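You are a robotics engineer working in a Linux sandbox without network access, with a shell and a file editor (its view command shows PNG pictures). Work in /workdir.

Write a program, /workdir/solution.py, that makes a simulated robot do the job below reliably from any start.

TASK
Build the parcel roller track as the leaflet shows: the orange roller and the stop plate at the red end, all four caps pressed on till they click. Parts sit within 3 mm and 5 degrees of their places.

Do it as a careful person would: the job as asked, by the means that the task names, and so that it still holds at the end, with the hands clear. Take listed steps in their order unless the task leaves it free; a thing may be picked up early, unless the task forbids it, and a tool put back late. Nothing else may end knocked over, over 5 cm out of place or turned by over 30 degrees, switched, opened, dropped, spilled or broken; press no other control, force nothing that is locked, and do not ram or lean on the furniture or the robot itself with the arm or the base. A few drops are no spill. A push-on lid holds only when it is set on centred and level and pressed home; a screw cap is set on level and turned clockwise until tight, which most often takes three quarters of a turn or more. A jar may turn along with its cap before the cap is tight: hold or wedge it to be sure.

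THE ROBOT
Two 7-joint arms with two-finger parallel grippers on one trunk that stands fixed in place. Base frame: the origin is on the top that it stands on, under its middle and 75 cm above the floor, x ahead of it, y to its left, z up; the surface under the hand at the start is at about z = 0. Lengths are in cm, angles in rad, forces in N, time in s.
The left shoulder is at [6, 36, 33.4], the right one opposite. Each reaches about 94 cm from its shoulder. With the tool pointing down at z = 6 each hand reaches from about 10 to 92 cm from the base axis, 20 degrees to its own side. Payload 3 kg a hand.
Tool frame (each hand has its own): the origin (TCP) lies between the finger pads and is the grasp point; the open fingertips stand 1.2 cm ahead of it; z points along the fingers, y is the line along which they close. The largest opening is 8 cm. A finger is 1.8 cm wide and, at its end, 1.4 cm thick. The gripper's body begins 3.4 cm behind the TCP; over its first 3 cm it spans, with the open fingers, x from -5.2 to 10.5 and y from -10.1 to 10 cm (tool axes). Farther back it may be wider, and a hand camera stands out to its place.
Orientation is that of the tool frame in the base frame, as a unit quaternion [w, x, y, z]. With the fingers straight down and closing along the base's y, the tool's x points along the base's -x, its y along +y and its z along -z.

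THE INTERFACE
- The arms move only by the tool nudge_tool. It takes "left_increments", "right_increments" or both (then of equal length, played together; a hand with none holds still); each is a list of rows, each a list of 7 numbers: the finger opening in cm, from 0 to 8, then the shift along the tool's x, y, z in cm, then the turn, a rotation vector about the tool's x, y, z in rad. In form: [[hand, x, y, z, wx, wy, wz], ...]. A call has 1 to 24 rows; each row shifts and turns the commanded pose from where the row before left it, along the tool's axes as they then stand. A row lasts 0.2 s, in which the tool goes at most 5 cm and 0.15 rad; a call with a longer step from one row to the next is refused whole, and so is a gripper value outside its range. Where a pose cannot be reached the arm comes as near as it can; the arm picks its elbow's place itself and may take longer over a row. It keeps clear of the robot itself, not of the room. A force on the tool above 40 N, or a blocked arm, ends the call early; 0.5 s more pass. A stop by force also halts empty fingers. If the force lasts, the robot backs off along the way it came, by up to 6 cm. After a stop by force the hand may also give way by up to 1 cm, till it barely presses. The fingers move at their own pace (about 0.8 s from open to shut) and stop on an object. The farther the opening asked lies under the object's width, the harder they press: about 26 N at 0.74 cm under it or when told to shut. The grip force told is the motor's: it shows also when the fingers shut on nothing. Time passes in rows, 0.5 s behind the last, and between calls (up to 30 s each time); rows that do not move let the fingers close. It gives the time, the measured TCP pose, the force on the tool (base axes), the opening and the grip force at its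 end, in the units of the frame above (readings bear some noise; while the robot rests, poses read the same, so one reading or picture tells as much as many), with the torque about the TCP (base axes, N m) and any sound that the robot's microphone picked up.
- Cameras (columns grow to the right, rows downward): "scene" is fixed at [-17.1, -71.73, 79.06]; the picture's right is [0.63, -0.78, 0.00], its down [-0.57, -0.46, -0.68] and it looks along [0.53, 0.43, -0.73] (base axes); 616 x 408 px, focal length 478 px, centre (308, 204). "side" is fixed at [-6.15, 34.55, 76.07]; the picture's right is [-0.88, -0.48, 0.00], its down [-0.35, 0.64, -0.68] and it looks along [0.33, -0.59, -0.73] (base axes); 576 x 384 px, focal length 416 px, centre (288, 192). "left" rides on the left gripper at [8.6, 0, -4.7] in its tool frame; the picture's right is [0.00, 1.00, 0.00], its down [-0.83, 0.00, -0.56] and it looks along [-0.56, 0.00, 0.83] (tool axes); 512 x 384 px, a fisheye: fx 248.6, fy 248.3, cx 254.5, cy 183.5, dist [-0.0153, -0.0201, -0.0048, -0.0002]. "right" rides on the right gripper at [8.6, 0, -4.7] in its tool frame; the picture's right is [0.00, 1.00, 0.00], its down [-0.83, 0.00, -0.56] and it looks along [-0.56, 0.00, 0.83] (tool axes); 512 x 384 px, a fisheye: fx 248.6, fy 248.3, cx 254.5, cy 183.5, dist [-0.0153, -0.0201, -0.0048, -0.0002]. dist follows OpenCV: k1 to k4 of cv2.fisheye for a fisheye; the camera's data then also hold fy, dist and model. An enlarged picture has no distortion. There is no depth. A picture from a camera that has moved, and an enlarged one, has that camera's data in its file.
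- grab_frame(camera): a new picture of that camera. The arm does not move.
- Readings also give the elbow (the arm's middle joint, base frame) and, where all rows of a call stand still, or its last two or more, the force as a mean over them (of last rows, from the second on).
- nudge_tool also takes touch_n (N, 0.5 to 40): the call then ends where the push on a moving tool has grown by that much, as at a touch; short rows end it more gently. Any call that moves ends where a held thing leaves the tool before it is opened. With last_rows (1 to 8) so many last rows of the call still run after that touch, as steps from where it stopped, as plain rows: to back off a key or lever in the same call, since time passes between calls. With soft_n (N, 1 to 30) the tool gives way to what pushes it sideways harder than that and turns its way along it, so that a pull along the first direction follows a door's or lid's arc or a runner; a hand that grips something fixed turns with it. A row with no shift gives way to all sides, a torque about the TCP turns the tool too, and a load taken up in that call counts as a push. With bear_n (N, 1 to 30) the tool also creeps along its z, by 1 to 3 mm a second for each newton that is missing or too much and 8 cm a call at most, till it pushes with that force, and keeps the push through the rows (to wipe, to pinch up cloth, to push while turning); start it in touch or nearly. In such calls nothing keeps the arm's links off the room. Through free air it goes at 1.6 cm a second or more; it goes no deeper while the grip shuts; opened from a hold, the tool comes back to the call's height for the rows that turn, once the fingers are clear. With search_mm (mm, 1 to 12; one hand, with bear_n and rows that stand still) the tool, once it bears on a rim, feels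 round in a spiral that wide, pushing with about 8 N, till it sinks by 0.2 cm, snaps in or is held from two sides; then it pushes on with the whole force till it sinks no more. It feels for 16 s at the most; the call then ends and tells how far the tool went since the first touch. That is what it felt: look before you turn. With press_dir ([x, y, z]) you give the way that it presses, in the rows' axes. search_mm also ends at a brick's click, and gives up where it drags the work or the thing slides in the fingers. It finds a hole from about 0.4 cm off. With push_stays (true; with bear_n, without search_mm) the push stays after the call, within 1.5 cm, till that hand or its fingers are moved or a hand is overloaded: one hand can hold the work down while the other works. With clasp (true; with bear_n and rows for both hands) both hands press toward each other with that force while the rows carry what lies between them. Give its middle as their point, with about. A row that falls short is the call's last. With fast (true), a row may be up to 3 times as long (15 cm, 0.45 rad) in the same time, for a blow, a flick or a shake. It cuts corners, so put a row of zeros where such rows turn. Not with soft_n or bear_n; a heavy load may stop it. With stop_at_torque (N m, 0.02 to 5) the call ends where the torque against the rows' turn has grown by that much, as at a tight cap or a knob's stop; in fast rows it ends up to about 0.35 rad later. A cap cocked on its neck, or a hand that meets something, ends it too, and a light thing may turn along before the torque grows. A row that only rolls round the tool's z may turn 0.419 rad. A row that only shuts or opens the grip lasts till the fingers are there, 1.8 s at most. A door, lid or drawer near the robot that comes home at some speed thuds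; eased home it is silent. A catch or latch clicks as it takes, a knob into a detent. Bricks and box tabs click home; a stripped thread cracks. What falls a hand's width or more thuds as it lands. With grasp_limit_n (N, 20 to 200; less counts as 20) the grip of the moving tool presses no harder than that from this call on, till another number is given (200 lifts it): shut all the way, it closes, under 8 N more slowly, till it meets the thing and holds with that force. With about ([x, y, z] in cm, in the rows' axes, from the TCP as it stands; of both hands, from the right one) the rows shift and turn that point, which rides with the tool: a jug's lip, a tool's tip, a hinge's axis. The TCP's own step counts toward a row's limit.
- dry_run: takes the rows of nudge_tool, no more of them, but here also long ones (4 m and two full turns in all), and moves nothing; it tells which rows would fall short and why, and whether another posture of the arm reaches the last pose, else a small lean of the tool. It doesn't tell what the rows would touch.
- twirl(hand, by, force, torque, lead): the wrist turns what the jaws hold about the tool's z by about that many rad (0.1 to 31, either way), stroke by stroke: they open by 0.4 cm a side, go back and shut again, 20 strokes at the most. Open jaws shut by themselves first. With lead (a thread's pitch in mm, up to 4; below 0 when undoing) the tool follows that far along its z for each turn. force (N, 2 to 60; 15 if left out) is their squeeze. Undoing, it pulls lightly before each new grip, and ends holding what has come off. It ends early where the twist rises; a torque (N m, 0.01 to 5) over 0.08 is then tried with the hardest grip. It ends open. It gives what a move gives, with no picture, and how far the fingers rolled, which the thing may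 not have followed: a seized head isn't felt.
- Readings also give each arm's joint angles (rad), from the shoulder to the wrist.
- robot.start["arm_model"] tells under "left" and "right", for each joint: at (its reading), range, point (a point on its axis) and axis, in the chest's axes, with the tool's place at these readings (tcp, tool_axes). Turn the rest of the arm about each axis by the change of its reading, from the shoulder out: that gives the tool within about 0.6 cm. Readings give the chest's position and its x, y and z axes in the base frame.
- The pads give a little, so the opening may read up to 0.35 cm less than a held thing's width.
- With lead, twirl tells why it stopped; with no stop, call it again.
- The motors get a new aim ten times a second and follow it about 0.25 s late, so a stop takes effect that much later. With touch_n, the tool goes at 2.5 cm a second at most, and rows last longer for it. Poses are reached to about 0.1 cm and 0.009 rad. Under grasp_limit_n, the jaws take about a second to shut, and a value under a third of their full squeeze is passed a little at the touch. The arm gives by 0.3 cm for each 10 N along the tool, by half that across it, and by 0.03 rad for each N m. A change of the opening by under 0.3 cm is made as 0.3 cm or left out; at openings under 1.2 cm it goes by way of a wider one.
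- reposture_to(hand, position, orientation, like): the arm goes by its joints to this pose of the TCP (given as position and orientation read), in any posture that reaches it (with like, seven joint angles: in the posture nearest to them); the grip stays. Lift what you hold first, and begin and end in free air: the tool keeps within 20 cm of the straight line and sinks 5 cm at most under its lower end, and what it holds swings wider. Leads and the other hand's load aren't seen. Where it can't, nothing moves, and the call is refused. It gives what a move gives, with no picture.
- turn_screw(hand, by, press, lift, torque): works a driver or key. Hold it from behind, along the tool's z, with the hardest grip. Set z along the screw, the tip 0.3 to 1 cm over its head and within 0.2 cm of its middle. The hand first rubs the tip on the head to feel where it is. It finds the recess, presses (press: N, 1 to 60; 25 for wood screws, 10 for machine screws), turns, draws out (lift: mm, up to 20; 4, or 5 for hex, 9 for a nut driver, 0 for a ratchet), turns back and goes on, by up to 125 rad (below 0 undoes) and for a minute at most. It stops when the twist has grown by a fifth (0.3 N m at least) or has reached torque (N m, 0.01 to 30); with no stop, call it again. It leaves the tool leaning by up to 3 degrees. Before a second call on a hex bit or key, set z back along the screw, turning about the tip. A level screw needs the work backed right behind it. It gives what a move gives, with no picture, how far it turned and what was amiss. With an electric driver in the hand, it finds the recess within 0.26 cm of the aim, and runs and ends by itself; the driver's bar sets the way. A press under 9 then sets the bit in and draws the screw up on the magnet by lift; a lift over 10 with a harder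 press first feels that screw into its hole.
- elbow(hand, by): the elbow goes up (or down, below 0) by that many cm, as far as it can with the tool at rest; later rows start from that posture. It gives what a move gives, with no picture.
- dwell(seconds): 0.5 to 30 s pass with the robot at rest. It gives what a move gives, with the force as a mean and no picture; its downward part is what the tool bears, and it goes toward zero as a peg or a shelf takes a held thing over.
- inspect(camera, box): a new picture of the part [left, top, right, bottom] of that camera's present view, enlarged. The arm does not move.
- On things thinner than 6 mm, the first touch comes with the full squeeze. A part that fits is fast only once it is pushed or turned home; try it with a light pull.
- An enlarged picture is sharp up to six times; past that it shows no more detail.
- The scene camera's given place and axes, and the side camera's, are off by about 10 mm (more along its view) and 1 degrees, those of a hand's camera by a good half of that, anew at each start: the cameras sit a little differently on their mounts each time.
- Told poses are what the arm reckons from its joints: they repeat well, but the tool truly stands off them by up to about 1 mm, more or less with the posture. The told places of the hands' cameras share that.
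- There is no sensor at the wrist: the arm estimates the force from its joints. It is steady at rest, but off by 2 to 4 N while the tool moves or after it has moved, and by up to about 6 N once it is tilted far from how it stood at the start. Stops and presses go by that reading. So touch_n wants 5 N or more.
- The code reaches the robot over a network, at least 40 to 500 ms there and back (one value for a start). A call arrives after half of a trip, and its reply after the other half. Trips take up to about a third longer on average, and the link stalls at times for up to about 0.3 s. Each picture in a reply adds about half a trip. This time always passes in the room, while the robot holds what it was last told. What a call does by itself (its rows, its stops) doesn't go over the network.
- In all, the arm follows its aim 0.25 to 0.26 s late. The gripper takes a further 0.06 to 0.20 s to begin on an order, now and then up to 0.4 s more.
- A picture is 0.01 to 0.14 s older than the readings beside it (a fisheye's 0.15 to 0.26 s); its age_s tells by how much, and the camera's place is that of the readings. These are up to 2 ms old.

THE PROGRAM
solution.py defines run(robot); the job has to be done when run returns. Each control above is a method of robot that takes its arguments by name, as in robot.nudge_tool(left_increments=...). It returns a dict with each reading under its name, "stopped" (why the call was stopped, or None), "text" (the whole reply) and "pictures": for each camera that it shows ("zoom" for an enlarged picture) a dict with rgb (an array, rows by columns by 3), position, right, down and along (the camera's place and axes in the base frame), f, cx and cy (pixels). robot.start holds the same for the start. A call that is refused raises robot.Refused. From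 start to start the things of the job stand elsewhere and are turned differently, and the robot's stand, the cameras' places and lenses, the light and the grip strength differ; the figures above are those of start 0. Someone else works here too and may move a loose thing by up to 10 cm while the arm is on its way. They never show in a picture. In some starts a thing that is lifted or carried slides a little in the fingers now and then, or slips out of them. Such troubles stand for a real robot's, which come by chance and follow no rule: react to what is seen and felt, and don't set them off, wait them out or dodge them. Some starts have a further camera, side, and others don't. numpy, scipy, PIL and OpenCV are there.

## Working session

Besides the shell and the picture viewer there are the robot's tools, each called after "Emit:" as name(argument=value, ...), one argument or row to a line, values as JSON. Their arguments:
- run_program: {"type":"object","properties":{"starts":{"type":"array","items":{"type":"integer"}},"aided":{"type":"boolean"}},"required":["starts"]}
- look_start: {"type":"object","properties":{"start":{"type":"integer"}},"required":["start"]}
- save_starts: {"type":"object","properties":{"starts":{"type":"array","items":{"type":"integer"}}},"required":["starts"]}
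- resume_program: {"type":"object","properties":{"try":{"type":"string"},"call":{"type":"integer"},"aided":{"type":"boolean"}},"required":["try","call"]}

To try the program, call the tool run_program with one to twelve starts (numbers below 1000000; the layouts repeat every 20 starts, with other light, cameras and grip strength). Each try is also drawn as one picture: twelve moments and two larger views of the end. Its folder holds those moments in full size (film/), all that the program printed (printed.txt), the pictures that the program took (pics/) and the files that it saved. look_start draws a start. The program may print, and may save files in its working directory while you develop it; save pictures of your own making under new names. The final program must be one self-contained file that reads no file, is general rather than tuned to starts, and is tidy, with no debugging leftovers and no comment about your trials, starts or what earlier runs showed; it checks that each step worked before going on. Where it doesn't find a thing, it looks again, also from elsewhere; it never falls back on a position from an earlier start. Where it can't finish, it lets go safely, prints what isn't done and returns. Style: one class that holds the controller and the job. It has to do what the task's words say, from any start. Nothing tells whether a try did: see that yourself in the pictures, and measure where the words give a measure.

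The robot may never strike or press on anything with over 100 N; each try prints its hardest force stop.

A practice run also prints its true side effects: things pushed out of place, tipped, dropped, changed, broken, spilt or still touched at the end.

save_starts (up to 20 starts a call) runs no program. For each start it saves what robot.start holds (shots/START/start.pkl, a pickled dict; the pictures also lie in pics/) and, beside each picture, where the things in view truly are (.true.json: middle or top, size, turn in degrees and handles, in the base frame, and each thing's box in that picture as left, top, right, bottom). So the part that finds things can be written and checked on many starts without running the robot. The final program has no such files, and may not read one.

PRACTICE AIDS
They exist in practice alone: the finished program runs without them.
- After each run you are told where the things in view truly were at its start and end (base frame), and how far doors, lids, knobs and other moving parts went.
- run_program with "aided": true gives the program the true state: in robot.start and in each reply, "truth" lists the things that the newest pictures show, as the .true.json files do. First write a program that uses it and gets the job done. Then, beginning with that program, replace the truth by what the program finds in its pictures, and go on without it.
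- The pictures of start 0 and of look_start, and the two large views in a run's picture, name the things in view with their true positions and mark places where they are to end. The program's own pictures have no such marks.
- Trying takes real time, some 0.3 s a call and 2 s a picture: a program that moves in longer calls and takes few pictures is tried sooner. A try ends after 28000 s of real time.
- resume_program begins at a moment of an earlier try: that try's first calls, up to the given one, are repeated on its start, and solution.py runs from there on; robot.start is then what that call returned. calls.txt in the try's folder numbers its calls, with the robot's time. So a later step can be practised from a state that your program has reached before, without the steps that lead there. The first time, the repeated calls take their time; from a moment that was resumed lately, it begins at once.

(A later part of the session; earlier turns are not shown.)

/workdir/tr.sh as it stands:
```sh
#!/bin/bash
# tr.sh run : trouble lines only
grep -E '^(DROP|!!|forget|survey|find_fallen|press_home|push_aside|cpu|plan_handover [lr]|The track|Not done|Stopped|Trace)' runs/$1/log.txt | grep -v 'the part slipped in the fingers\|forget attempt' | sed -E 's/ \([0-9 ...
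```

Emit:
run_program(
  starts=[57,67,68,69,70,71,72,73,74,75,76,77],
)

```text
start 57: the program ran to its end; ended at 778 s after 557 calls; force stops 0; side effects: none; picture: runs/047_start57/film.png
truly, at the start (base frame, cm): slotted rail middle [29.8, -4.0, 2.0], turned 0.0 degrees; yellow guide bar middle [29.8, 6.4, 1.7], turned 0.0 degrees; slotted rail middle [29.8, 1.2, 2.0], turned 0.0 degrees; yellow guide bar middle [31.8, 13.5, 1.7], turned 12.0 degrees; blue roller middle [22.4, -45.6, 2.1], turned -90.0 degrees; blue roller middle [22.4, -58.6, 2.1], turned -90.0 degrees; blue roller middle [37.2, -45.6, 2.1], turned -90.0 degrees; blue roller middle [37.2, -52.1, 2.1], turned -90.0 degrees; orange brake roller middle [22.4, -52.1, 2.1], turned -90.0 degrees; red stop plate middle [40.3, -13.5, 3.9], turned 0.0 degrees; green ramp middle [39.2, -33.0, 2.2], turned 0.0 degrees; push cap middle [34.8, -10.0, 1.5], turned -90.0 degrees; push cap middle [36.6, -16.3, 1.5], turned 66.0 degrees; push cap middle [34.8, -32.5, 1.5], turned -90.0 degrees; push cap middle [33.8, -38.1, 1.5], turned -144.0 degrees; track leaflet middle [55.2, -24.0, 13.3], turned -90.0 degrees
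truly, at the end (base frame, cm): slotted rail middle [17.8, -24.1, 2.8], turned -90.0 degrees; yellow guide bar middle [29.5, -24.0, 5.3], turned -90.0 degrees; slotted rail middle [29.5, -24.1, 2.8], turned -90.0 degrees; yellow guide bar middle [17.8, -23.9, 5.3], turned 90.0 degrees; blue roller middle [23.7, -15.5, 3.3], turned -90.0 degrees; blue roller middle [23.8, -19.8, 3.3], turned -90.0 degrees; blue roller middle [23.7, -24.1, 3.3], turned -90.0 degrees; blue roller middle [23.7, -28.4, 3.3], turned -90.0 degrees; orange brake roller middle [23.6, -32.7, 3.3], turned -90.0 degrees; red stop plate middle [23.6, -35.7, 4.5], turned -90.0 degrees; green ramp middle [23.7, -11.3, 3.0], turned -90.0 degrees; push cap middle [17.8, -37.4, 7.3], turned 170.0 degrees; push cap middle [17.8, -10.6, 7.3], turned 166.0 degrees; push cap middle [29.4, -37.4, 7.3], turned -123.0 degrees; push cap middle [29.4, -10.6, 7.3], turned -56.0 degrees; washcloth middle [23.0, -79.8, 2.2], its own corners [[21.9, -84.6, 0.3], [29.1, -75.8, 0.3], [19.6, -77.7, 3.9], [13.7, -86.8, 0.3]], 28% lying open
done 15 /15

start 67: the program ran to its end; ended at 864 s after 581 calls; force stops 0; side effects: none; picture: runs/047_start67/film.png
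truly, at the start (base frame, cm): slotted rail middle [29.8, -4.0, 2.0], turned 0.0 degrees; yellow guide bar middle [29.8, 6.4, 1.7], turned 0.0 degrees; slotted rail middle [29.8, 1.2, 2.0], turned 0.0 degrees; yellow guide bar middle [29.8, 11.6, 1.7], turned 0.0 degrees; blue roller middle [22.4, -45.6, 2.1], turned -90.0 degrees; blue roller middle [22.4, -58.6, 2.1], turned -90.0 degrees; blue roller middle [37.2, -45.6, 2.1], turned -90.0 degrees; blue roller middle [37.2, -52.1, 2.1], turned -90.0 degrees; orange brake roller middle [22.4, -52.1, 2.1], turned -90.0 degrees; red stop plate middle [40.3, -13.5, 3.9], turned 0.0 degrees; green ramp middle [41.6, -27.9, 2.2], turned 6.0 degrees; push cap middle [37.5, -9.7, 1.5], turned 93.0 degrees; push cap middle [36.0, -19.3, 1.5], turned -54.0 degrees; push cap middle [34.8, -32.5, 1.5], turned -90.0 degrees; push cap middle [34.8, -38.0, 1.5], turned -90.0 degrees; track leaflet middle [55.2, -24.0, 13.3], turned -90.0 degrees
truly, at the end (base frame, cm): slotted rail middle [17.7, -24.1, 2.8], turned -90.0 degrees; yellow guide bar middle [17.8, -24.0, 5.3], turned 90.0 degrees; slotted rail middle [29.5, -24.0, 2.8], turned 90.0 degrees; yellow guide bar middle [29.5, -24.1, 5.3], turned -90.0 degrees; blue roller middle [23.5, -15.4, 3.3], turned -90.0 degrees; blue roller middle [23.6, -19.8, 3.3], turned -90.0 degrees; blue roller middle [23.6, -28.4, 3.3], turned -90.0 degrees; blue roller middle [23.6, -24.1, 3.3], turned -90.0 degrees; orange brake roller middle [23.6, -32.7, 3.3], turned -90.0 degrees; red stop plate middle [23.7, -35.6, 4.5], turned -90.0 degrees; green ramp middle [23.6, -11.4, 3.0], turned -90.0 degrees; push cap middle [29.4, -37.4, 7.3], turned 63.0 degrees; push cap middle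 [17.8, -10.6, 7.3], turned 16.0 degrees; push cap middle [29.4, -10.6, 7.3], turned -20.0 degrees; push cap middle [17.8, -37.4, 7.3], turned -49.0 degrees; washcloth middle [23.0, -79.8, 2.2], its own corners [[21.9, -84.6, 0.3], [29.1, -75.8, 0.3], [19.6, -77.7, 3.9], [13.7, -86.8, 0.3]], 28% lying open
done 15 /15

start 68: the program ran to its end; ended at 809 s after 553 calls; force stops 0; side effects: none; picture: runs/047_start68/film.png
truly, at the start (base frame, cm): slotted rail middle [29.8, -4.0, 2.0], turned 0.0 degrees; yellow guide bar middle [29.8, 6.4, 1.7], turned 0.0 degrees; slotted rail middle [29.8, 1.2, 2.0], turned 0.0 degrees; yellow guide bar middle [29.8, 11.6, 1.7], turned 0.0 degrees; blue roller middle [22.4, -45.6, 2.1], turned -90.0 degrees; blue roller middle [22.4, -58.6, 2.1], turned -90.0 degrees; blue roller middle [37.2, -45.6, 2.1], turned -90.0 degrees; blue roller middle [37.2, -52.1, 2.1], turned -90.0 degrees; orange brake roller middle [22.4, -52.1, 2.1], turned -90.0 degrees; red stop plate middle [40.3, -13.5, 3.9], turned 0.0 degrees; green ramp middle [39.2, -33.0, 2.2], turned 0.0 degrees; push cap middle [37.1, -7.5, 1.5], turned 19.0 degrees; push cap middle [35.5, -19.9, 1.5], turned -60.0 degrees; push cap middle [34.3, -27.3, 1.5], turned 156.0 degrees; push cap middle [34.8, -38.0, 1.5], turned -90.0 degrees; track leaflet middle [55.2, -24.0, 13.3], turned -90.0 degrees
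truly, at the end (base frame, cm): slotted rail middle [17.7, -24.1, 2.8], turned -90.0 degrees; yellow guide bar middle [17.7, -23.9, 5.3], turned 90.0 degrees; slotted rail middle [29.5, -24.1, 2.8], turned -90.0 degrees; yellow guide bar middle [29.5, -23.9, 5.3], turned -90.0 degrees; blue roller middle [23.6, -15.4, 3.3], turned -90.0 degrees; blue roller middle [23.6, -19.8, 3.3], turned -90.0 degrees; blue roller middle [23.7, -24.0, 3.3], turned -90.0 degrees; blue roller middle [23.7, -28.4, 3.3], turned -90.0 degrees; orange brake roller middle [23.6, -32.7, 3.3], turned -90.0 degrees; red stop plate middle [23.7, -35.6, 4.5], turned -90.0 degrees; green ramp middle [23.6, -11.4, 3.0], turned -90.0 degrees; push cap middle [17.8, -37.4, 7.3], turned -91.0 degrees; push cap middle [17.8, -10.6, 7.3], turned 8.0 degrees; push cap middle [29.4, -37.4, 7.3], turned 125.0 degrees; push cap middle [29.4, -10.6, 7.3], turned -5.0 degrees; washcloth middle [23.0, -79.8, 2.2], its own corners [[21.9, -84.6, 0.3], [29.1, -75.8, 0.3], [19.6, -77.7, 3.9], [13.7, -86.8, 0.3]], 28% lying open
done 15 /15

start 69: the program ran to its end; ended at 869 s after 559 calls; force stops 0; side effects: none; picture: runs/047_start69/film.png
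truly, at the start (base frame, cm): slotted rail middle [29.8, -4.0, 2.0], turned 0.0 degrees; yellow guide bar middle [29.8, 6.4, 1.7], turned 0.0 degrees; slotted rail middle [29.8, 1.2, 2.0], turned 0.0 degrees; yellow guide bar middle [29.8, 11.6, 1.7], turned 0.0 degrees; blue roller middle [22.4, -45.6, 2.1], turned -90.0 degrees; blue roller middle [22.4, -58.6, 2.1], turned -90.0 degrees; blue roller middle [37.2, -45.6, 2.1], turned -90.0 degrees; blue roller middle [37.2, -52.1, 2.1], turned -90.0 degrees; orange brake roller middle [22.4, -52.1, 2.1], turned -90.0 degrees; red stop plate middle [40.3, -13.5, 3.9], turned 0.0 degrees; green ramp middle [39.2, -33.0, 2.2], turned 0.0 degrees; push cap middle [35.5, -15.0, 1.5], turned -41.0 degrees; push cap middle [36.4, -20.4, 1.5], turned 85.0 degrees; push cap middle [34.8, -32.5, 1.5], turned -90.0 degrees; push cap middle [34.8, -38.0, 1.5], turned -90.0 degrees; track leaflet middle [55.2, -24.0, 13.3], turned -90.0 degrees
truly, at the end (base frame, cm): slotted rail middle [17.8, -24.1, 2.8], turned -90.0 degrees; yellow guide bar middle [17.8, -24.0, 5.3], turned 90.0 degrees; slotted rail middle [29.5, -24.1, 2.8], turned -90.0 degrees; yellow guide bar middle [29.5, -24.0, 5.3], turned -90.0 degrees; blue roller middle [23.6, -15.5, 3.3], turned -90.0 degrees; blue roller middle [23.7, -24.0, 3.3], turned -90.0 degrees; blue roller middle [23.6, -19.8, 3.3], turned -90.0 degrees; blue roller middle [23.6, -28.4, 3.3], turned -90.0 degrees; orange brake roller middle [23.6, -32.7, 3.3], turned -90.0 degrees; red stop plate middle [23.7, -35.7, 4.5], turned -90.0 degrees; green ramp middle [23.7, -11.4, 3.0], turned -90.0 degrees; push cap middle [29.4, -37.4, 7.3], turned -70.0 degrees; push cap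 middle [17.8, -10.6, 7.3], turned 155.0 degrees; push cap middle [29.4, -10.6, 7.3], turned -21.0 degrees; push cap middle [17.8, -37.4, 7.3], turned -30.0 degrees; washcloth middle [23.0, -79.8, 2.2], its own corners [[21.9, -84.6, 0.3], [29.1, -75.8, 0.3], [19.6, -77.7, 3.9], [13.7, -86.8, 0.3]], 28% lying open
done 15 /15

start 70: the program ran to its end; ended at 842 s after 600 calls; force stops 0; side effects: none; picture: runs/047_start70/film.png
truly, at the start (base frame, cm): slotted rail middle [29.8, -4.0, 2.0], turned 0.0 degrees; yellow guide bar middle [29.8, 6.4, 1.7], turned 0.0 degrees; slotted rail middle [29.8, 1.2, 2.0], turned 0.0 degrees; yellow guide bar middle [29.8, 11.6, 1.7], turned 0.0 degrees; blue roller middle [22.4, -45.6, 2.1], turned -90.0 degrees; blue roller middle [22.4, -58.6, 2.1], turned -90.0 degrees; blue roller middle [37.2, -45.6, 2.1], turned -90.0 degrees; blue roller middle [37.2, -52.1, 2.1], turned -90.0 degrees; orange brake roller middle [22.4, -52.1, 2.1], turned -90.0 degrees; red stop plate middle [40.3, -13.5, 3.9], turned 0.0 degrees; green ramp middle [39.2, -33.0, 2.2], turned 0.0 degrees; push cap middle [34.8, -11.9, 1.5], turned 176.0 degrees; push cap middle [34.8, -15.5, 1.5], turned -90.0 degrees; push cap middle [34.8, -32.5, 1.5], turned -90.0 degrees; push cap middle [34.8, -38.0, 1.5], turned -90.0 degrees; track leaflet middle [55.2, -24.0, 13.3], turned -90.0 degrees
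truly, at the end (base frame, cm): slotted rail middle [17.8, -24.1, 2.8], turned -90.0 degrees; yellow guide bar middle [17.8, -23.9, 5.3], turned 90.0 degrees; slotted rail middle [29.5, -24.1, 2.8], turned -90.0 degrees; yellow guide bar middle [29.5, -24.0, 5.3], turned -90.0 degrees; blue roller middle [23.6, -15.5, 3.3], turned -90.0 degrees; blue roller middle [23.6, -24.1, 3.3], turned -90.0 degrees; blue roller middle [23.6, -19.8, 3.3], turned -90.0 degrees; blue roller middle [23.7, -28.4, 3.3], turned -90.0 degrees; orange brake roller middle [23.6, -32.7, 3.3], turned -90.0 degrees; red stop plate middle [23.5, -35.6, 4.5], turned -90.0 degrees; green ramp middle [23.6, -11.4, 3.0], turned -90.0 degrees; push cap middle [17.8, -37.4, 7.3], turned 106.0 degrees; push cap middle [17.8, -10.6, 7.3], turned -10.0 degrees; push cap middle [29.4, -37.4, 7.3], turned -130.0 degrees; push cap middle [29.4, -10.6, 7.3], turned -4.0 degrees; washcloth middle [23.0, -79.8, 2.2], its own corners [[21.9, -84.6, 0.3], [29.1, -75.8, 0.3], [19.6, -77.7, 3.9], [13.7, -86.8, 0.3]], 28% lying open
done 15 /15

start 71: the program ran to its end; ended at 745 s after 573 calls; force stops 0; side effects: none; picture: runs/047_start71/film.png
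truly, at the start (base frame, cm): slotted rail middle [29.8, -4.0, 2.0], turned 0.0 degrees; yellow guide bar middle [29.8, 6.4, 1.7], turned 0.0 degrees; slotted rail middle [29.8, 1.2, 2.0], turned 0.0 degrees; yellow guide bar middle [35.0, 14.6, 1.7], turned -6.0 degrees; blue roller middle [22.4, -45.6, 2.1], turned -90.0 degrees; blue roller middle [22.4, -58.6, 2.1], turned -90.0 degrees; blue roller middle [37.2, -45.6, 2.1], turned -90.0 degrees; blue roller middle [37.2, -52.1, 2.1], turned -90.0 degrees; orange brake roller middle [22.4, -52.1, 2.1], turned -90.0 degrees; red stop plate middle [40.3, -13.5, 3.9], turned 0.0 degrees; green ramp middle [39.2, -33.0, 2.2], turned 0.0 degrees; push cap middle [37.1, -11.1, 1.5], turned -38.0 degrees; push cap middle [34.8, -15.5, 1.5], turned -90.0 degrees; push cap middle [34.8, -32.5, 1.5], turned -90.0 degrees; push cap middle [34.8, -38.0, 1.5], turned -90.0 degrees; track leaflet middle [55.2, -24.0, 13.3], turned -90.0 degrees
truly, at the end (base frame, cm): slotted rail middle [17.8, -24.1, 2.8], turned -90.0 degrees; yellow guide bar middle [29.5, -24.0, 5.3], turned -90.0 degrees; slotted rail middle [29.5, -24.0, 2.8], turned -90.0 degrees; yellow guide bar middle [17.8, -24.0, 5.3], turned -90.0 degrees; blue roller middle [23.6, -15.4, 3.3], turned -90.0 degrees; blue roller middle [23.7, -24.1, 3.3], turned -90.0 degrees; blue roller middle [23.6, -19.7, 3.3], turned -90.0 degrees; blue roller middle [23.7, -28.4, 3.3], turned -90.0 degrees; orange brake roller middle [23.7, -32.6, 3.3], turned -90.0 degrees; red stop plate middle [23.6, -35.7, 4.5], turned -90.0 degrees; green ramp middle [23.7, -11.3, 3.0], turned -90.0 degrees; push cap middle [17.8, -10.6, 7.3], turned 21.0 degrees; push cap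 middle [29.4, -37.4, 7.3], turned -115.0 degrees; push cap middle [29.4, -10.6, 7.3], turned -21.0 degrees; push cap middle [17.8, -37.4, 7.3], turned -29.0 degrees; washcloth middle [23.0, -79.8, 2.2], its own corners [[21.9, -84.6, 0.3], [29.1, -75.8, 0.3], [19.6, -77.7, 3.9], [13.7, -86.8, 0.3]], 28% lying open
done 15 /15

start 72: the program ran to its end; ended at 809 s after 613 calls; force stops 0; side effects: none; picture: runs/047_start72/film.png
truly, at the start (base frame, cm): slotted rail middle [29.8, -4.0, 2.0], turned 0.0 degrees; yellow guide bar middle [29.8, 6.4, 1.7], turned 0.0 degrees; slotted rail middle [29.8, 1.2, 2.0], turned 0.0 degrees; yellow guide bar middle [29.8, 11.6, 1.7], turned 0.0 degrees; blue roller middle [22.4, -45.6, 2.1], turned -90.0 degrees; blue roller middle [22.4, -58.6, 2.1], turned -90.0 degrees; blue roller middle [37.2, -45.6, 2.1], turned -90.0 degrees; blue roller middle [37.2, -52.1, 2.1], turned -90.0 degrees; orange brake roller middle [22.4, -52.1, 2.1], turned -90.0 degrees; red stop plate middle [40.3, -13.5, 3.9], turned 0.0 degrees; green ramp middle [39.2, -33.0, 2.2], turned 0.0 degrees; push cap middle [35.9, -12.4, 1.5], turned -156.0 degrees; push cap middle [35.4, -18.5, 1.5], turned -4.0 degrees; push cap middle [34.8, -32.5, 1.5], turned -90.0 degrees; push cap middle [34.8, -38.0, 1.5], turned -90.0 degrees; track leaflet middle [55.2, -24.0, 13.3], turned -90.0 degrees
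truly, at the end (base frame, cm): slotted rail middle [17.9, -23.9, 2.8], turned -90.0 degrees; yellow guide bar middle [29.5, -23.9, 5.3], turned -90.0 degrees; slotted rail middle [29.5, -24.0, 2.8], turned 90.0 degrees; yellow guide bar middle [17.8, -23.9, 5.3], turned 90.0 degrees; blue roller middle [23.7, -15.4, 3.3], turned -90.0 degrees; blue roller middle [23.7, -24.0, 3.3], turned -90.0 degrees; blue roller middle [23.7, -19.6, 3.3], turned -90.0 degrees; blue roller middle [23.7, -28.3, 3.3], turned -90.0 degrees; orange brake roller middle [23.7, -32.6, 3.3], turned -90.0 degrees; red stop plate middle [23.7, -35.5, 4.5], turned -90.0 degrees; green ramp middle [23.7, -11.3, 3.0], turned -90.0 degrees; push cap middle [17.8, -37.4, 7.3], turned 124.0 degrees; push cap middle [17.9, -10.6, 7.3], turned 62.0 degrees; push cap middle [29.4, -37.4, 7.3], turned -130.0 degrees; push cap middle [29.5, -10.6, 7.3], turned 0.0 degrees; washcloth middle [23.0, -79.8, 2.2], its own corners [[21.9, -84.6, 0.3], [29.1, -75.8, 0.3], [19.6, -77.7, 3.9], [13.7, -86.8, 0.3]], 28% lying open
done 15 /15 pick #368 the part slipped in the fingers;

start 73: the program ran to its end; ended at 842 s after 616 calls; force stops 0; side effects: none; picture: runs/047_start73/film.png
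truly, at the start (base frame, cm): slotted rail middle [29.8, -4.0, 2.0], turned 0.0 degrees; yellow guide bar middle [29.8, 6.4, 1.7], turned 0.0 degrees; slotted rail middle [29.8, 1.2, 2.0], turned 0.0 degrees; yellow guide bar middle [29.6, 14.4, 1.7], turned 172.0 degrees; blue roller middle [22.4, -45.6, 2.1], turned -90.0 degrees; blue roller middle [22.4, -58.6, 2.1], turned -90.0 degrees; blue roller middle [37.2, -45.6, 2.1], turned -90.0 degrees; blue roller middle [37.2, -52.1, 2.1], turned -90.0 degrees; orange brake roller middle [22.4, -52.1, 2.1], turned -90.0 degrees; red stop plate middle [40.3, -13.5, 3.9], turned 0.0 degrees; green ramp middle [39.2, -33.0, 2.2], turned 0.0 degrees; push cap middle [34.8, -10.0, 1.5], turned -90.0 degrees; push cap middle [34.2, -17.0, 1.5], turned 171.0 degrees; push cap middle [33.7, -34.5, 1.5], turned 75.0 degrees; push cap middle [34.8, -38.0, 1.5], turned -90.0 degrees; track leaflet middle [55.2, -24.0, 13.3], turned -90.0 degrees
truly, at the end (base frame, cm): slotted rail middle [17.8, -24.1, 2.8], turned -90.0 degrees; yellow guide bar middle [29.5, -24.1, 5.3], turned -90.0 degrees; slotted rail middle [29.5, -24.1, 2.8], turned -90.0 degrees; yellow guide bar middle [17.8, -24.1, 5.3], turned 90.0 degrees; blue roller middle [23.7, -15.5, 3.3], turned -90.0 degrees; blue roller middle [23.8, -19.8, 3.3], turned -90.0 degrees; blue roller middle [23.7, -24.1, 3.3], turned -90.0 degrees; blue roller middle [23.6, -28.4, 3.3], turned -90.0 degrees; orange brake roller middle [23.7, -32.7, 3.3], turned -90.0 degrees; red stop plate middle [23.6, -35.7, 4.5], turned -90.0 degrees; green ramp middle [23.7, -11.4, 3.0], turned -90.0 degrees; push cap middle [17.8, -37.4, 7.3], turned 177.0 degrees; push cap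 middle [17.8, -10.6, 7.3], turned -110.0 degrees; push cap middle [29.4, -10.6, 7.3], turned 165.0 degrees; push cap middle [29.4, -37.4, 7.3], turned -91.0 degrees; washcloth middle [23.0, -79.8, 2.2], its own corners [[21.9, -84.6, 0.3], [29.1, -75.8, 0.3], [19.6, -77.7, 3.9], [13.7, -86.8, 0.3]], 28% lying open
done 15 /15 close_on #303 the part is not between the fingers;

start 74: the program ran to its end; ended at 976 s after 745 calls; force stops 0; side effects: none; picture: runs/047_start74/film.png
truly, at the start (base frame, cm): slotted rail middle [29.8, -4.0, 2.0], turned 0.0 degrees; yellow guide bar middle [29.8, 6.4, 1.7], turned 0.0 degrees; slotted rail middle [29.8, 1.2, 2.0], turned 0.0 degrees; yellow guide bar middle [38.8, 15.0, 1.7], turned 7.0 degrees; blue roller middle [22.4, -45.6, 2.1], turned -90.0 degrees; blue roller middle [22.4, -58.6, 2.1], turned -90.0 degrees; blue roller middle [37.2, -45.6, 2.1], turned -90.0 degrees; blue roller middle [37.2, -52.1, 2.1], turned -90.0 degrees; orange brake roller middle [22.4, -52.1, 2.1], turned -90.0 degrees; red stop plate middle [40.3, -13.5, 3.9], turned 0.0 degrees; green ramp middle [39.2, -33.0, 2.2], turned 0.0 degrees; push cap middle [34.8, -10.0, 1.5], turned -90.0 degrees; push cap middle [34.8, -15.5, 1.5], turned -90.0 degrees; push cap middle [33.7, -30.2, 1.5], turned -171.0 degrees; push cap middle [34.8, -38.0, 1.5], turned -90.0 degrees; track leaflet middle [55.2, -24.0, 13.3], turned -90.0 degrees
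truly, at the end (base frame, cm): slotted rail middle [17.8, -24.0, 2.8], turned -90.0 degrees; yellow guide bar middle [17.8, -23.9, 5.3], turned 90.0 degrees; slotted rail middle [29.5, -24.1, 2.8], turned -90.0 degrees; yellow guide bar middle [29.5, -23.9, 5.3], turned 90.0 degrees; blue roller middle [23.7, -15.4, 3.3], turned -90.0 degrees; blue roller middle [23.7, -19.8, 3.3], turned -90.0 degrees; blue roller middle [23.6, -24.1, 3.3], turned -90.0 degrees; blue roller middle [23.6, -28.4, 3.3], turned -90.0 degrees; orange brake roller middle [23.7, -32.6, 3.3], turned -90.0 degrees; red stop plate middle [23.6, -35.6, 4.5], turned -90.0 degrees; green ramp middle [23.7, -11.3, 3.0], turned -90.0 degrees; push cap middle [17.8, -37.4, 7.4], turned 170.0 degrees; push cap middle [17.9, -10.6, 7.3], turned -11.0 degrees; push cap middle [29.4, -37.4, 7.3], turned 149.0 degrees; push cap middle [29.5, -10.6, 7.3], turned 0.0 degrees; washcloth middle [23.0, -79.8, 2.2], its own corners [[21.9, -84.6, 0.3], [29.1, -75.8, 0.3], [19.6, -77.7, 3.9], [13.7, -86.8, 0.3]], 28% lying open
done 15 /15 pick #399 the part slipped in the fingers; travel #444 the part slipped in the fingers; pick #493 the part slipped in the fingers;

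start 75: the program ran to its end; ended at 744 s after 580 calls; force stops 0; side effects: none; picture: runs/047_start75/film.png
truly, at the start (base frame, cm): slotted rail middle [27.4, -3.3, 2.0], turned 176.0 degrees; yellow guide bar middle [29.8, 6.4, 1.7], turned 0.0 degrees; slotted rail middle [29.8, 1.2, 2.0], turned 0.0 degrees; yellow guide bar middle [32.9, 9.8, 1.7], turned 177.0 degrees; blue roller middle [22.4, -45.6, 2.1], turned -90.0 degrees; blue roller middle [22.4, -58.6, 2.1], turned -90.0 degrees; blue roller middle [37.2, -45.6, 2.1], turned -90.0 degrees; blue roller middle [37.2, -52.1, 2.1], turned -90.0 degrees; orange brake roller middle [22.4, -52.1, 2.1], turned -90.0 degrees; red stop plate middle [40.3, -13.5, 3.9], turned 0.0 degrees; green ramp middle [39.2, -33.0, 2.2], turned 0.0 degrees; push cap middle [34.0, -9.4, 1.5], turned -173.0 degrees; push cap middle [34.8, -15.5, 1.5], turned -90.0 degrees; push cap middle [33.9, -32.9, 1.5], turned -157.0 degrees; push cap middle [34.8, -38.0, 1.5], turned -90.0 degrees; track leaflet middle [55.2, -24.0, 13.3], turned -90.0 degrees
truly, at the end (base frame, cm): slotted rail middle [17.7, -24.0, 2.8], turned -90.0 degrees; yellow guide bar middle [17.8, -24.1, 5.3], turned -90.0 degrees; slotted rail middle [29.5, -24.0, 2.8], turned -90.0 degrees; yellow guide bar middle [29.5, -23.9, 5.3], turned 90.0 degrees; blue roller middle [23.6, -15.4, 3.3], turned -90.0 degrees; blue roller middle [23.7, -24.0, 3.3], turned -90.0 degrees; blue roller middle [23.6, -19.7, 3.3], turned -90.0 degrees; blue roller middle [23.6, -28.3, 3.3], turned -90.0 degrees; orange brake roller middle [23.7, -32.6, 3.3], turned -90.0 degrees; red stop plate middle [23.6, -35.6, 4.5], turned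 -90.0 degrees; green ramp middle [23.5, -11.3, 3.0], turned -90.0 degrees; push cap middle [17.8, -37.4, 7.3], turned 137.0 degrees; push cap middle [17.8, -10.6, 7.3], turned -11.0 degrees; push cap middle [29.4, -10.6, 7.3], turned -66.0 degrees; push cap middle [29.4, -37.4, 7.3], turned -108.0 degrees; washcloth middle [23.0, -79.8, 2.2], its own corners [[21.9, -84.6, 0.3], [29.1, -75.8, 0.3], [19.6, -77.7, 3.9], [13.7, -86.8, 0.3]], 28% lying open
truly, parts that move: right drawer of the table slides from 0 (shut) to 310 (open) mm: 0 at the start, 0 to 0 on the way, 0 at the end
done 15 /15

start 76: the program ran to its end; ended at 1095 s after 631 calls; force stops 0; side effects: none; picture: runs/047_start76/film.png
truly, at the start (base frame, cm): slotted rail middle [29.8, -4.0, 2.0], turned 0.0 degrees; yellow guide bar middle [29.8, 6.4, 1.7], turned 0.0 degrees; slotted rail middle [29.8, 1.2, 2.0], turned 0.0 degrees; yellow guide bar middle [32.3, 15.3, 1.7], turned 26.0 degrees; blue roller middle [22.4, -45.6, 2.1], turned -90.0 degrees; blue roller middle [22.4, -58.6, 2.1], turned -90.0 degrees; blue roller middle [37.2, -45.6, 2.1], turned -90.0 degrees; blue roller middle [37.2, -52.1, 2.1], turned -90.0 degrees; orange brake roller middle [22.4, -52.1, 2.1], turned -90.0 degrees; red stop plate middle [40.3, -13.5, 3.9], turned 0.0 degrees; green ramp middle [39.2, -33.0, 2.2], turned 0.0 degrees; push cap middle [34.1, -11.9, 1.5], turned 5.0 degrees; push cap middle [34.2, -17.6, 1.5], turned -154.0 degrees; push cap middle [34.8, -32.5, 1.5], turned -90.0 degrees; push cap middle [34.8, -38.0, 1.5], turned -90.0 degrees; track leaflet middle [55.4, -23.1, 13.3], turned -90.0 degrees
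truly, at the end (base frame, cm): slotted rail middle [17.8, -24.1, 2.8], turned -90.0 degrees; yellow guide bar middle [17.8, -23.9, 5.3], turned 90.0 degrees; slotted rail middle [29.5, -24.1, 2.8], turned -90.0 degrees; yellow guide bar middle [29.5, -24.0, 5.3], turned 90.0 degrees; blue roller middle [23.6, -15.5, 3.3], turned -90.0 degrees; blue roller middle [23.6, -24.1, 3.3], turned -90.0 degrees; blue roller middle [23.7, -19.8, 3.3], turned -90.0 degrees; blue roller middle [23.7, -28.4, 3.3], turned -90.0 degrees; orange brake roller middle [23.7, -32.7, 3.3], turned -90.0 degrees; red stop plate middle [23.6, -35.7, 4.5], turned -90.0 degrees; green ramp middle [23.6, -11.4, 3.0], turned -90.0 degrees; push cap middle [17.8, -37.4, 7.3], turned -56.0 degrees; push cap middle [29.4, -10.6, 7.3], turned -74.0 degrees; push cap middle [29.4, -37.4, 7.3], turned -134.0 degrees; push cap middle [17.8, -10.6, 7.3], turned -9.0 degrees; washcloth middle [23.0, -79.8, 2.2], its own corners [[21.9, -84.6, 0.3], [29.1, -75.8, 0.3], [19.6, -77.7, 3.9], [13.7, -86.8, 0.3]], 28% lying open
done 15 /15 pick #524 the part is no longer where it was 0.00/-64;

start 77: the program ran to its end; ended at 873 s after 580 calls; force stops 0; side effects: none; picture: runs/047_start77/film.png
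truly, at the start (base frame, cm): slotted rail middle [29.8, -4.0, 2.0], turned 0.0 degrees; yellow guide bar middle [29.8, 6.4, 1.7], turned 0.0 degrees; slotted rail middle [29.8, 1.2, 2.0], turned 0.0 degrees; yellow guide bar middle [31.8, 13.5, 1.7], turned 12.0 degrees; blue roller middle [22.4, -45.6, 2.1], turned -90.0 degrees; blue roller middle [22.4, -58.6, 2.1], turned -90.0 degrees; blue roller middle [37.2, -45.6, 2.1], turned -90.0 degrees; blue roller middle [37.2, -52.1, 2.1], turned -90.0 degrees; orange brake roller middle [22.4, -52.1, 2.1], turned -90.0 degrees; red stop plate middle [40.3, -13.5, 3.9], turned 0.0 degrees; green ramp middle [39.2, -33.0, 2.2], turned 0.0 degrees; push cap middle [34.8, -10.0, 1.5], turned -90.0 degrees; push cap middle [36.6, -16.3, 1.5], turned 66.0 degrees; push cap middle [34.8, -32.5, 1.5], turned -90.0 degrees; push cap middle [33.8, -38.1, 1.5], turned -144.0 degrees; track leaflet middle [55.2, -24.0, 13.3], turned -90.0 degrees
truly, at the end (base frame, cm): slotted rail middle [17.7, -24.1, 2.8], turned -90.0 degrees; yellow guide bar middle [29.5, -24.1, 5.3], turned -90.0 degrees; slotted rail middle [29.5, -24.1, 2.8], turned -90.0 degrees; yellow guide bar middle [17.7, -24.1, 5.3], turned 90.0 degrees; blue roller middle [23.6, -15.5, 3.3], turned -90.0 degrees; blue roller middle [23.6, -19.8, 3.3], turned -90.0 degrees; blue roller middle [23.7, -24.1, 3.3], turned -90.0 degrees; blue roller middle [23.6, -28.4, 3.3], turned -90.0 degrees; orange brake roller middle [23.7, -32.7, 3.3], turned -90.0 degrees; red stop plate middle [23.6, -35.7, 4.5], turned -90.0 degrees; green ramp middle [23.6, -11.4, 3.0], turned -90.0 degrees; push cap middle [17.8, -37.4, 7.3], turned 170.0 degrees; push cap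 middle [17.8, -10.6, 7.3], turned 167.0 degrees; push cap middle [29.4, -37.4, 7.3], turned -130.0 degrees; push cap middle [29.4, -10.6, 7.3], turned -55.0 degrees; washcloth middle [23.0, -79.8, 2.2], its own corners [[21.9, -84.6, 0.3], [29.1, -75.8, 0.3], [19.6, -77.7, 3.9], [13.7, -86.8, 0.3]], 28% lying open
done 15 /15
```

```bash
cd /workdir && for s in 57 67 68 69 70 71 72 73 74 75 76 77; do echo "== $s"; N=12 ./tr.sh 047_start$s; done; ls runs/047_start74 runs/047_start74/film | head -40
```

```text
== 57
survey missing [] open 0 
The track is built.
cpu 96 real 1098
== 67
forget push_aside ramp[41.51 -28.00 2.11] y-84.6 t0.0 0.96/232 
push_aside True
find_fallen ramp True ramp[37.63 -28.39 2.11] y-84.5 t0.0
survey missing [] open 8
survey missing [] open 0 
The track is built.
cpu 117 real 1198
== 68
survey missing [] open 0 
The track is built.
cpu 100 real 1108
== 69
survey missing [] open 0 
The track is built.
cpu 104 real 1211
== 70
survey missing [] open 0 
The track is built.
cpu 101 real 1153
== 71
survey missing [] open 0 
The track is built.
cpu 102 real 1066
== 72
find_fallen guide bar True guide bar[30.11 6.26 1.74] y179.6 t2.7
survey missing [] open 6
survey missing [] open 0 
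The track is built.
cpu 121 real 1125
== 73
!! close_on #303 the part is not between the fingers 
find_fallen ramp True ramp[40.23 -40.99 2.10] y-90.1 t0.0
survey missing [] open 8
survey missing [] open 0 
The track is built.
cpu 108 real 1198
== 74
find_fallen guide bar True guide bar[38.73 15.64 1.77] y8.2 t1.2
survey missing [] open 5
find_fallen guide bar True guide bar[37.12 10.91 1.69] y17.4 t0.4
survey missing [] open 5
find_fallen guide bar True guide bar[37.13 10.89 1.73] y16.6 t0.2
survey missing [] open 5
survey missing [] open 0 
The track is built.
cpu 149 real 1311
== 75
survey missing [] open 0 
The track is built.
cpu 99 real 1059
== 76
!! pick #524 the part is no longer where it was 0.00/-64
find_fallen cap True cap[33.69 -29.67 1.53] y-87.4 t0.1
survey missing [] open 2
survey missing [] open 0 
The track is built.
cpu 115 real 1337
== 77
survey missing [] open 0 
The track is built.
cpu 96 real 1186
runs/047_start74:
calls.pkl
calls.txt
film
film.png
log.txt
pics
printed.txt
snap.pkl
solution.py

runs/047_start74/film:
00_0s.png
01_40s.png
02_77s.png
03_120s.png
04_175s.png
05_221s.png
06_314s.png
07_392s.png
08_550s.png
09_756s.png
10_839s.png
11_976s.png
```

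View /workdir/runs/047_start74/film.png

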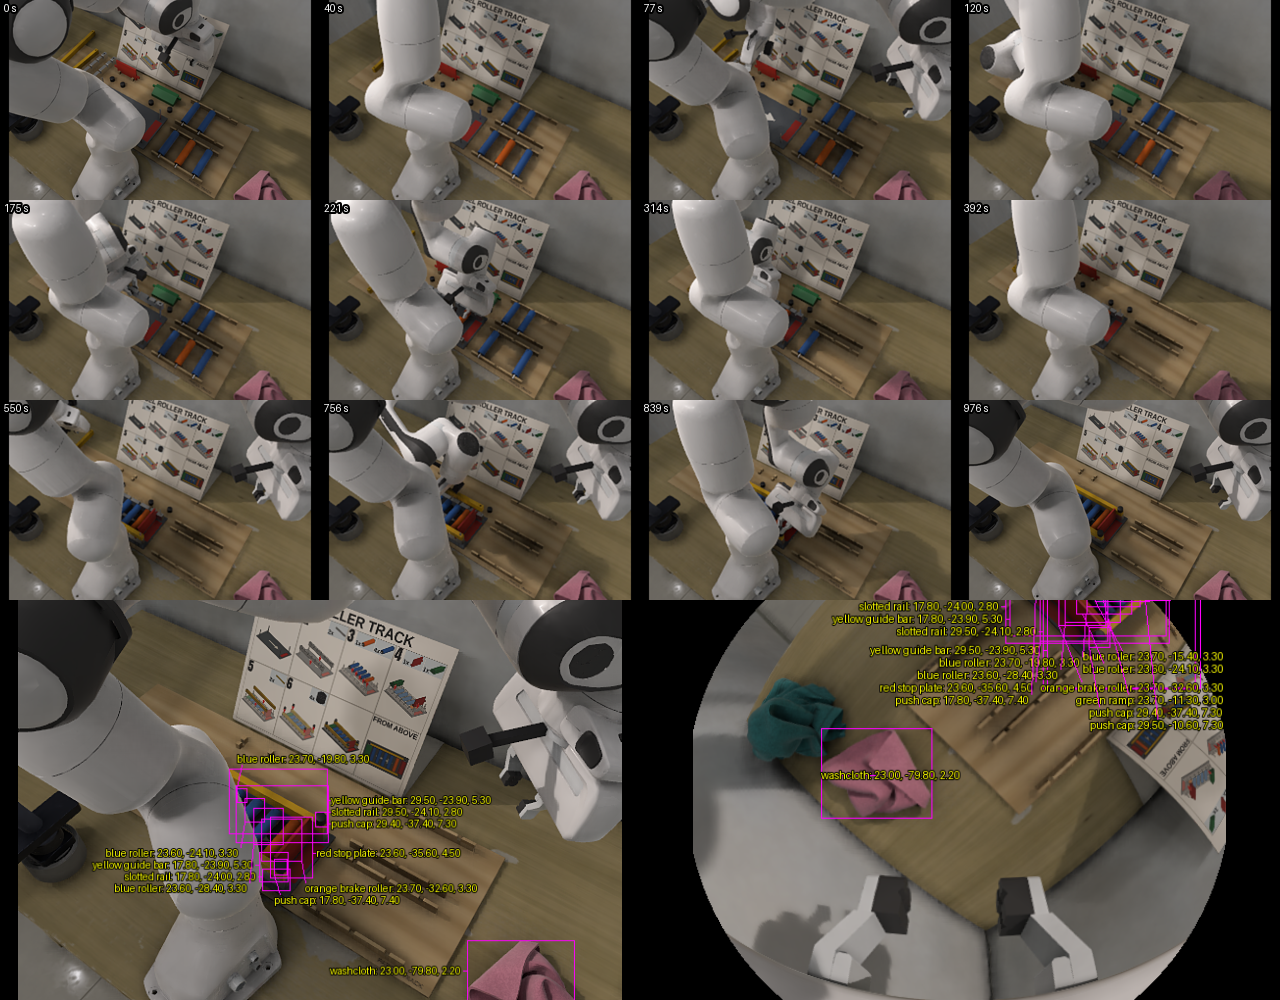

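```bash
cd /workdir && cat src/z_dev.py | head -90; grep -n -i 'heard\|click\|snap' runs/047_start74/log.txt | head -20; grep -n -i 'heard\|click\|snap' runs/047_start74/calls.txt | head -20; tail -5 runs/047_start74/calls.txt | cut -c1-200
```

```text
# ---- development wrapper
import sys as _sys, pickle as _pk, time as _tm, traceback as _tb
_B=[None]; _TR=[None]
def _f(a,n=2): return '['+' '.join(('%.'+str(n)+'f')%x for x in np.ravel(a))+']'
def _ang(T):
    a=Rotation.from_matrix((T@turn("y",180))[:3,:3]).as_euler("ZYX",degrees=True); return a
def _ps(T): return _f(place_of(T))+_f(_ang(T),0)
def _truth(item):
    T=_TR[0]
    if not T or not hasattr(item,'kind'): return ''
    key={'rail':'rail','guide bar':'bar','blue roller':'blue','orange roller':'orange','stop plate':'stop','ramp':'ramp','cap':'cap'}[item.kind.name]
    T=[t for t in T if key in t['name'] and 'yaw' in t and 'tilt' in t]
    if not T: return ' T none'
    t=min(T,key=lambda t:np.linalg.norm(t['centre']-place_of(item.pose)))
    return ' T%s y%s t%s'%(t['centre'],t['yaw'],t['tilt'])
class _Robot:
    def __init__(s,r): s.r=r; s.start=r.start; s.Refused=r.Refused; s.n=0; s.rec=[('start',{},{a:b for a,b in r.start.items() if a not in('pictures','truth')})]
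    def __getattr__(s,name):
        def call(**k):
            s.n+=1
            try: out=getattr(s.r,name)(**k)
            except s.Refused as e: print('  #%d REFUSED'%s.n,name,str(e)[:200]); s.rec.append((name,k,str(e))); raise
            s.rec.append((name,k,{a:b for a,b in out.items() if a not in('pictures','truth')})); s.last=out
            if out.get('truth'): T=out['truth']; _TR[0]=T['things'] if isinstance(T,dict) else T
            if name=='dry_run':
                if 'every row is in reach' not in out['text']: print('  #%d dry'%s.n,out['text'][:260].replace('\n',' '))
            elif name not in('grab_frame','inspect','dwell'):
                ex=[l for l in out['text'].split('\n') if not l.startswith(('left','right_','right joints','chest','clock','stops so far'))]
                ex=' '.join(ex).replace('the force on the tool changed by as much as was asked','TOUCH').split('; the commanded')[0]
                arm=_B[0].arm; d=arm.side; p=_B[0].pose_of.__func__(Record(reading=out),arm)
                print('  #%d %.0fs %s%s F%s op%.2f J%s %s'%(s.n,out['clock'],d[0].upper(),_ps(p),_f(out[d+'_contact_force'],0),out[d+'_opening'],_f(out[d+'_joint angles'],1),ex[:300]))
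            return out
        return call
def _wrap(name,after):
    f=getattr(TrackBuilder,name,None)
    if f is None: return
    def g(s,*a,**k):
        t=_tm.process_time(); _FITS.clear()
        try: r=f(s,*a,**k)
        except RuntimeError as e:
            if not getattr(e,'told',0): print('!!',name,'#%d'%s.robot.n,e,' '.join(_FITS[-6:])); e.told=1
            raise
        m=after(s,r,*a)
        if m is not None: print(name,m,'(%.1fs)'%(_tm.process_time()-t) if _tm.process_time()-t>1.5 else '')
        return r
    setattr(TrackBuilder,name,g)
_FITS=[]; _LAST=['']; _fit=fit
def fit(*a,**k):
    r=_fit(*a,**k); _LAST[0]='%.2f/%d'%(r.support,r.merit); _FITS.append(_LAST[0]); return r
def _pp(p): return '%s%s y%.1f t%.1f'%(p.kind.name if hasattr(p,'kind') else '',_f(place_of(p.pose)),heading(p.pose),np.degrees(np.arccos(np.clip(p.pose[2,2],-1,1))))
def _plan(s,r,*a): return 'NONE' if r is None else '%s %s cost %.1f take%s put%s hold%s'%(r.take.arm.side,_pp(r.take.part),r.cost,_ps(r.take.hand),_ps(r.put.hand),_ps(r.take.grip.hold))+(' meet%s %s'%(_ps(r.meeting@r.take.grip.hold),_ps(r.meeting@r.taking)) if r.meeting is not None else '')
_wrap('calibrate_on',lambda s,r,*a:' '.join(_FITS[-6:])+_pp(Record(pose=r[0]))+' mount'+_f(step_of(s.arm.mount),3))
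_wrap('set_up',lambda s,r,*a:'missing %s leaflet '%[k.name for k in KINDS if s.missing(k)]+(_pp(s.leaflet) if s.leaflet else 'NONE')+'; '+'; '.join(_pp(p) for p in s.parts))
_wrap('survey',lambda s,r,*a:'missing %s open %d'%([k.name for k in KINDS if s.missing(k)],len(s.open_steps())))
_wrap('forget',lambda s,r,p:_sys._getframe(2).f_code.co_name+' '+_pp(p)+' '+_LAST[0]); _wrap('push_aside',lambda s,r,*a:str(r)); _wrap('press_home',lambda s,r,*a:str(r))
_wrap('find_fallen',lambda s,r,v,k,*a:'%s %s %s'%(k.name,r,_pp(s.parts[-1])+_truth(s.parts[-1]) if r else ''))
_wrap('locate_track',lambda s,r,*a:' '.join(_FITS)+' '+_pp(Record(pose=r)))
_wrap('locate_held',lambda s,r,*a:' '.join(_FITS[-3:])+' '+_pp(s.held)+' slid'+_f(place_of(s.arm.planned.hold@s.arm.grip))+_f(np.degrees(step_of(s.arm.planned.hold@s.arm.grip)[3:]),1)+_truth(s.held))
_wrap('workable_plan',_plan); _wrap('plan_handover',_plan)
_wrap('pick',lambda s,r,p:'%s %s %s'%(r,' '.join(_FITS),_truth(p.part)))
for _n in ('thread','slot_in'): _wrap(_n,lambda s,r,seat,*a:'%s h%s'%(r,_f(s.ends_over(seat))))
_wrap('press_from_above',lambda s,r,*a:'h%.2f %s'%(r,s.sounds))
_wrap('put_on_pin',lambda s,r,seat,*a:'%s h%.2f %s'%(r,s.height_over(seat),s.sounds))
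_wrap('seated',lambda s,r,p,seat,*a:'%s %s %s%s'%(r,' '.join(_FITS),_pp(p),_truth(p)))
for _n in ('travel','align','place','do_step','set_down','recover','hand_over','attempt','put_away','close_on'): _wrap(_n,lambda *a:None)
_SNAP=[]; _look=TrackBuilder.look
def look(s,*a,**k):
    a=[list(x) for x in a]; v=_look(s,*a,**k); a=a[0] if a else None; out=s.robot.last; A=s.arm
    _SNAP.append(dict(n=s.robot.n,why=_sys._getframe(1).f_code.co_name,pic={c:b for c,b in list(out['pictures'].values())[0].items() if c!='rgb'},box=a,hand=s.hand,opening=s.opening,mount=A.mount,white=A.white,offset=A.offset,side=A.side,
        bed=None if s.bed is None else s.bed.pose.copy(),leaflet=None if s.leaflet is None else s.leaflet.pose.copy(),grip=None if A.grip is None else A.grip.copy(),
        parts=[(p.kind.name,p.pose.copy(),'held' if p is s.held else 'placed' if any(p is t.part for t in s.steps) else 'loose') for p in s.parts],stands=[(k.name,t.pose.copy()) for t in s.stands for k in KINDS if k.stand is t.shape],truth=[(t['name'],list(t['centre']),t.get('yaw'),t.get('tilt')) for t in _TR[0] or [] if 'centre' in t]))
    return v
TrackBuilder.look=look
def _scenario(b): b.build()
#SCENARIO
def run(robot):
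    real=_sys.stdout; _sys.stdout=open('log.txt','w',buffering=1); R=_Robot(robot); b=TrackBuilder(R); _B[0]=b; t=_tm.time()
    try: _scenario(b)
    except Exception: _tb.print_exc(file=_sys.stdout)
    print('cpu %.0f real %.0f'%(_tm.process_time(),_tm.time()-t))
    _pk.dump(_SNAP,open('snap.pkl','wb'))
    _pk.dump([(n,k,o if isinstance(o,str) else {a:b for a,b in o.items() if a!='pictures'}) for n,k,o in R.rec],open('calls.pkl','wb'))
    _sys.stdout=real
    print('done',sum(s.part is not None for s in b.steps),'/15',*[l[3:60].strip()+';' for l in open('log.txt') if l.startswith(('!!','Stop','Trace'))][:8])
379:  #642 839s R[18.26 -37.53 9.68][-10 53 -0] F[2 -1 2] op0.00 J[-0.4 -0.0 0.2 2.9 0.0 1.1 0.0] heard: snap stopped in row 18 (right hand): TOUCH
382:press_from_above h0.11 ['snap'] 
398:  #669 878s R[17.91 -10.39 8.14][90 31 0] F[-2 -9 24] op1.89 J[0.4 0.1 0.8 2.7 -0.3 0.9 -0.1] heard: snap
399:put_on_pin True h0.04 ['snap'] 
417:  #696 915s R[29.68 -37.60 8.14][-41 31 -0] F[-7 1 25] op1.89 J[-0.3 -0.0 0.1 2.9 0.4 0.8 0.2] heard: snap
418:put_on_pin True h0.07 ['snap'] 
436:  #723 951s R[29.49 -10.36 8.12][90 31 0] F[-3 -7 23] op1.91 J[0.3 0.2 0.6 2.6 -0.5 0.9 -0.2] heard: snap
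437:put_on_pin True h0.08 ['snap'] 
741 971.0 s nudge_tool
742 972.1 s dwell
743 972.1 s grab_frame
744 972.7 s dry_run
745 975.5 s nudge_tool
```

```bash
cd /workdir && grep -n -E 'put_on_pin|bear_down|press_from_above|seated' runs/047_start74/log.txt | tail -20 | cut -c1-220
```

```text
53:seated True 0.97/435 0.97/435 rail[17.76 -23.92 2.74] y89.8 t0.1 
73:seated True 0.98/362 0.98/359 rail[29.45 -23.88 2.77] y89.7 t0.2 
91:seated True 0.94/289 0.94/284 orange roller[23.65 -32.50 3.34] y-0.1 t0.1 
109:seated True 0.91/257 0.91/263 blue roller[23.63 -28.23 3.30] y-0.1 t0.1 
127:seated True 0.94/299 0.94/303 blue roller[23.66 -23.93 3.31] y-0.2 t0.1 
147:seated True 0.88/225 0.94/245 blue roller[23.64 -19.66 3.31] y-0.2 t0.2 
166:seated True 0.91/271 0.91/286 blue roller[23.67 -15.33 3.32] y-0.2 t0.2 
184:seated True 0.93/407 0.93/406 ramp[23.64 -11.20 2.99] y179.8 t0.2 
202:seated True 0.91/275 0.91/262 stop plate[23.66 -35.52 4.55] y-0.1 t0.1 
223:seated True 0.99/380 0.99/380 guide bar[17.81 -23.88 5.22] y89.7 t0.2 
356:seated True 1.00/311 1.00/323 guide bar[29.50 -23.91 5.28] y-90.0 t0.2 
374:put_on_pin True h0.51 [] 
382:press_from_above h0.11 ['snap'] 
384:seated True 1.00/57 1.00/58 cap[17.86 -37.28 7.27] y-10.0 t0.2 
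399:put_on_pin True h0.04 ['snap'] 
403:seated True 0.96/113 0.96/114 cap[17.80 -10.51 7.27] y89.8 t0.2 
418:put_on_pin True h0.07 ['snap'] 
422:seated True 1.00/124 0.91/127 cap[29.48 -37.30 7.22] y-40.2 t0.2 
437:put_on_pin True h0.08 ['snap'] 
441:seated True 0.94/111 0.82/103 cap[29.52 -10.51 7.22] y89.8 t0.2 
```

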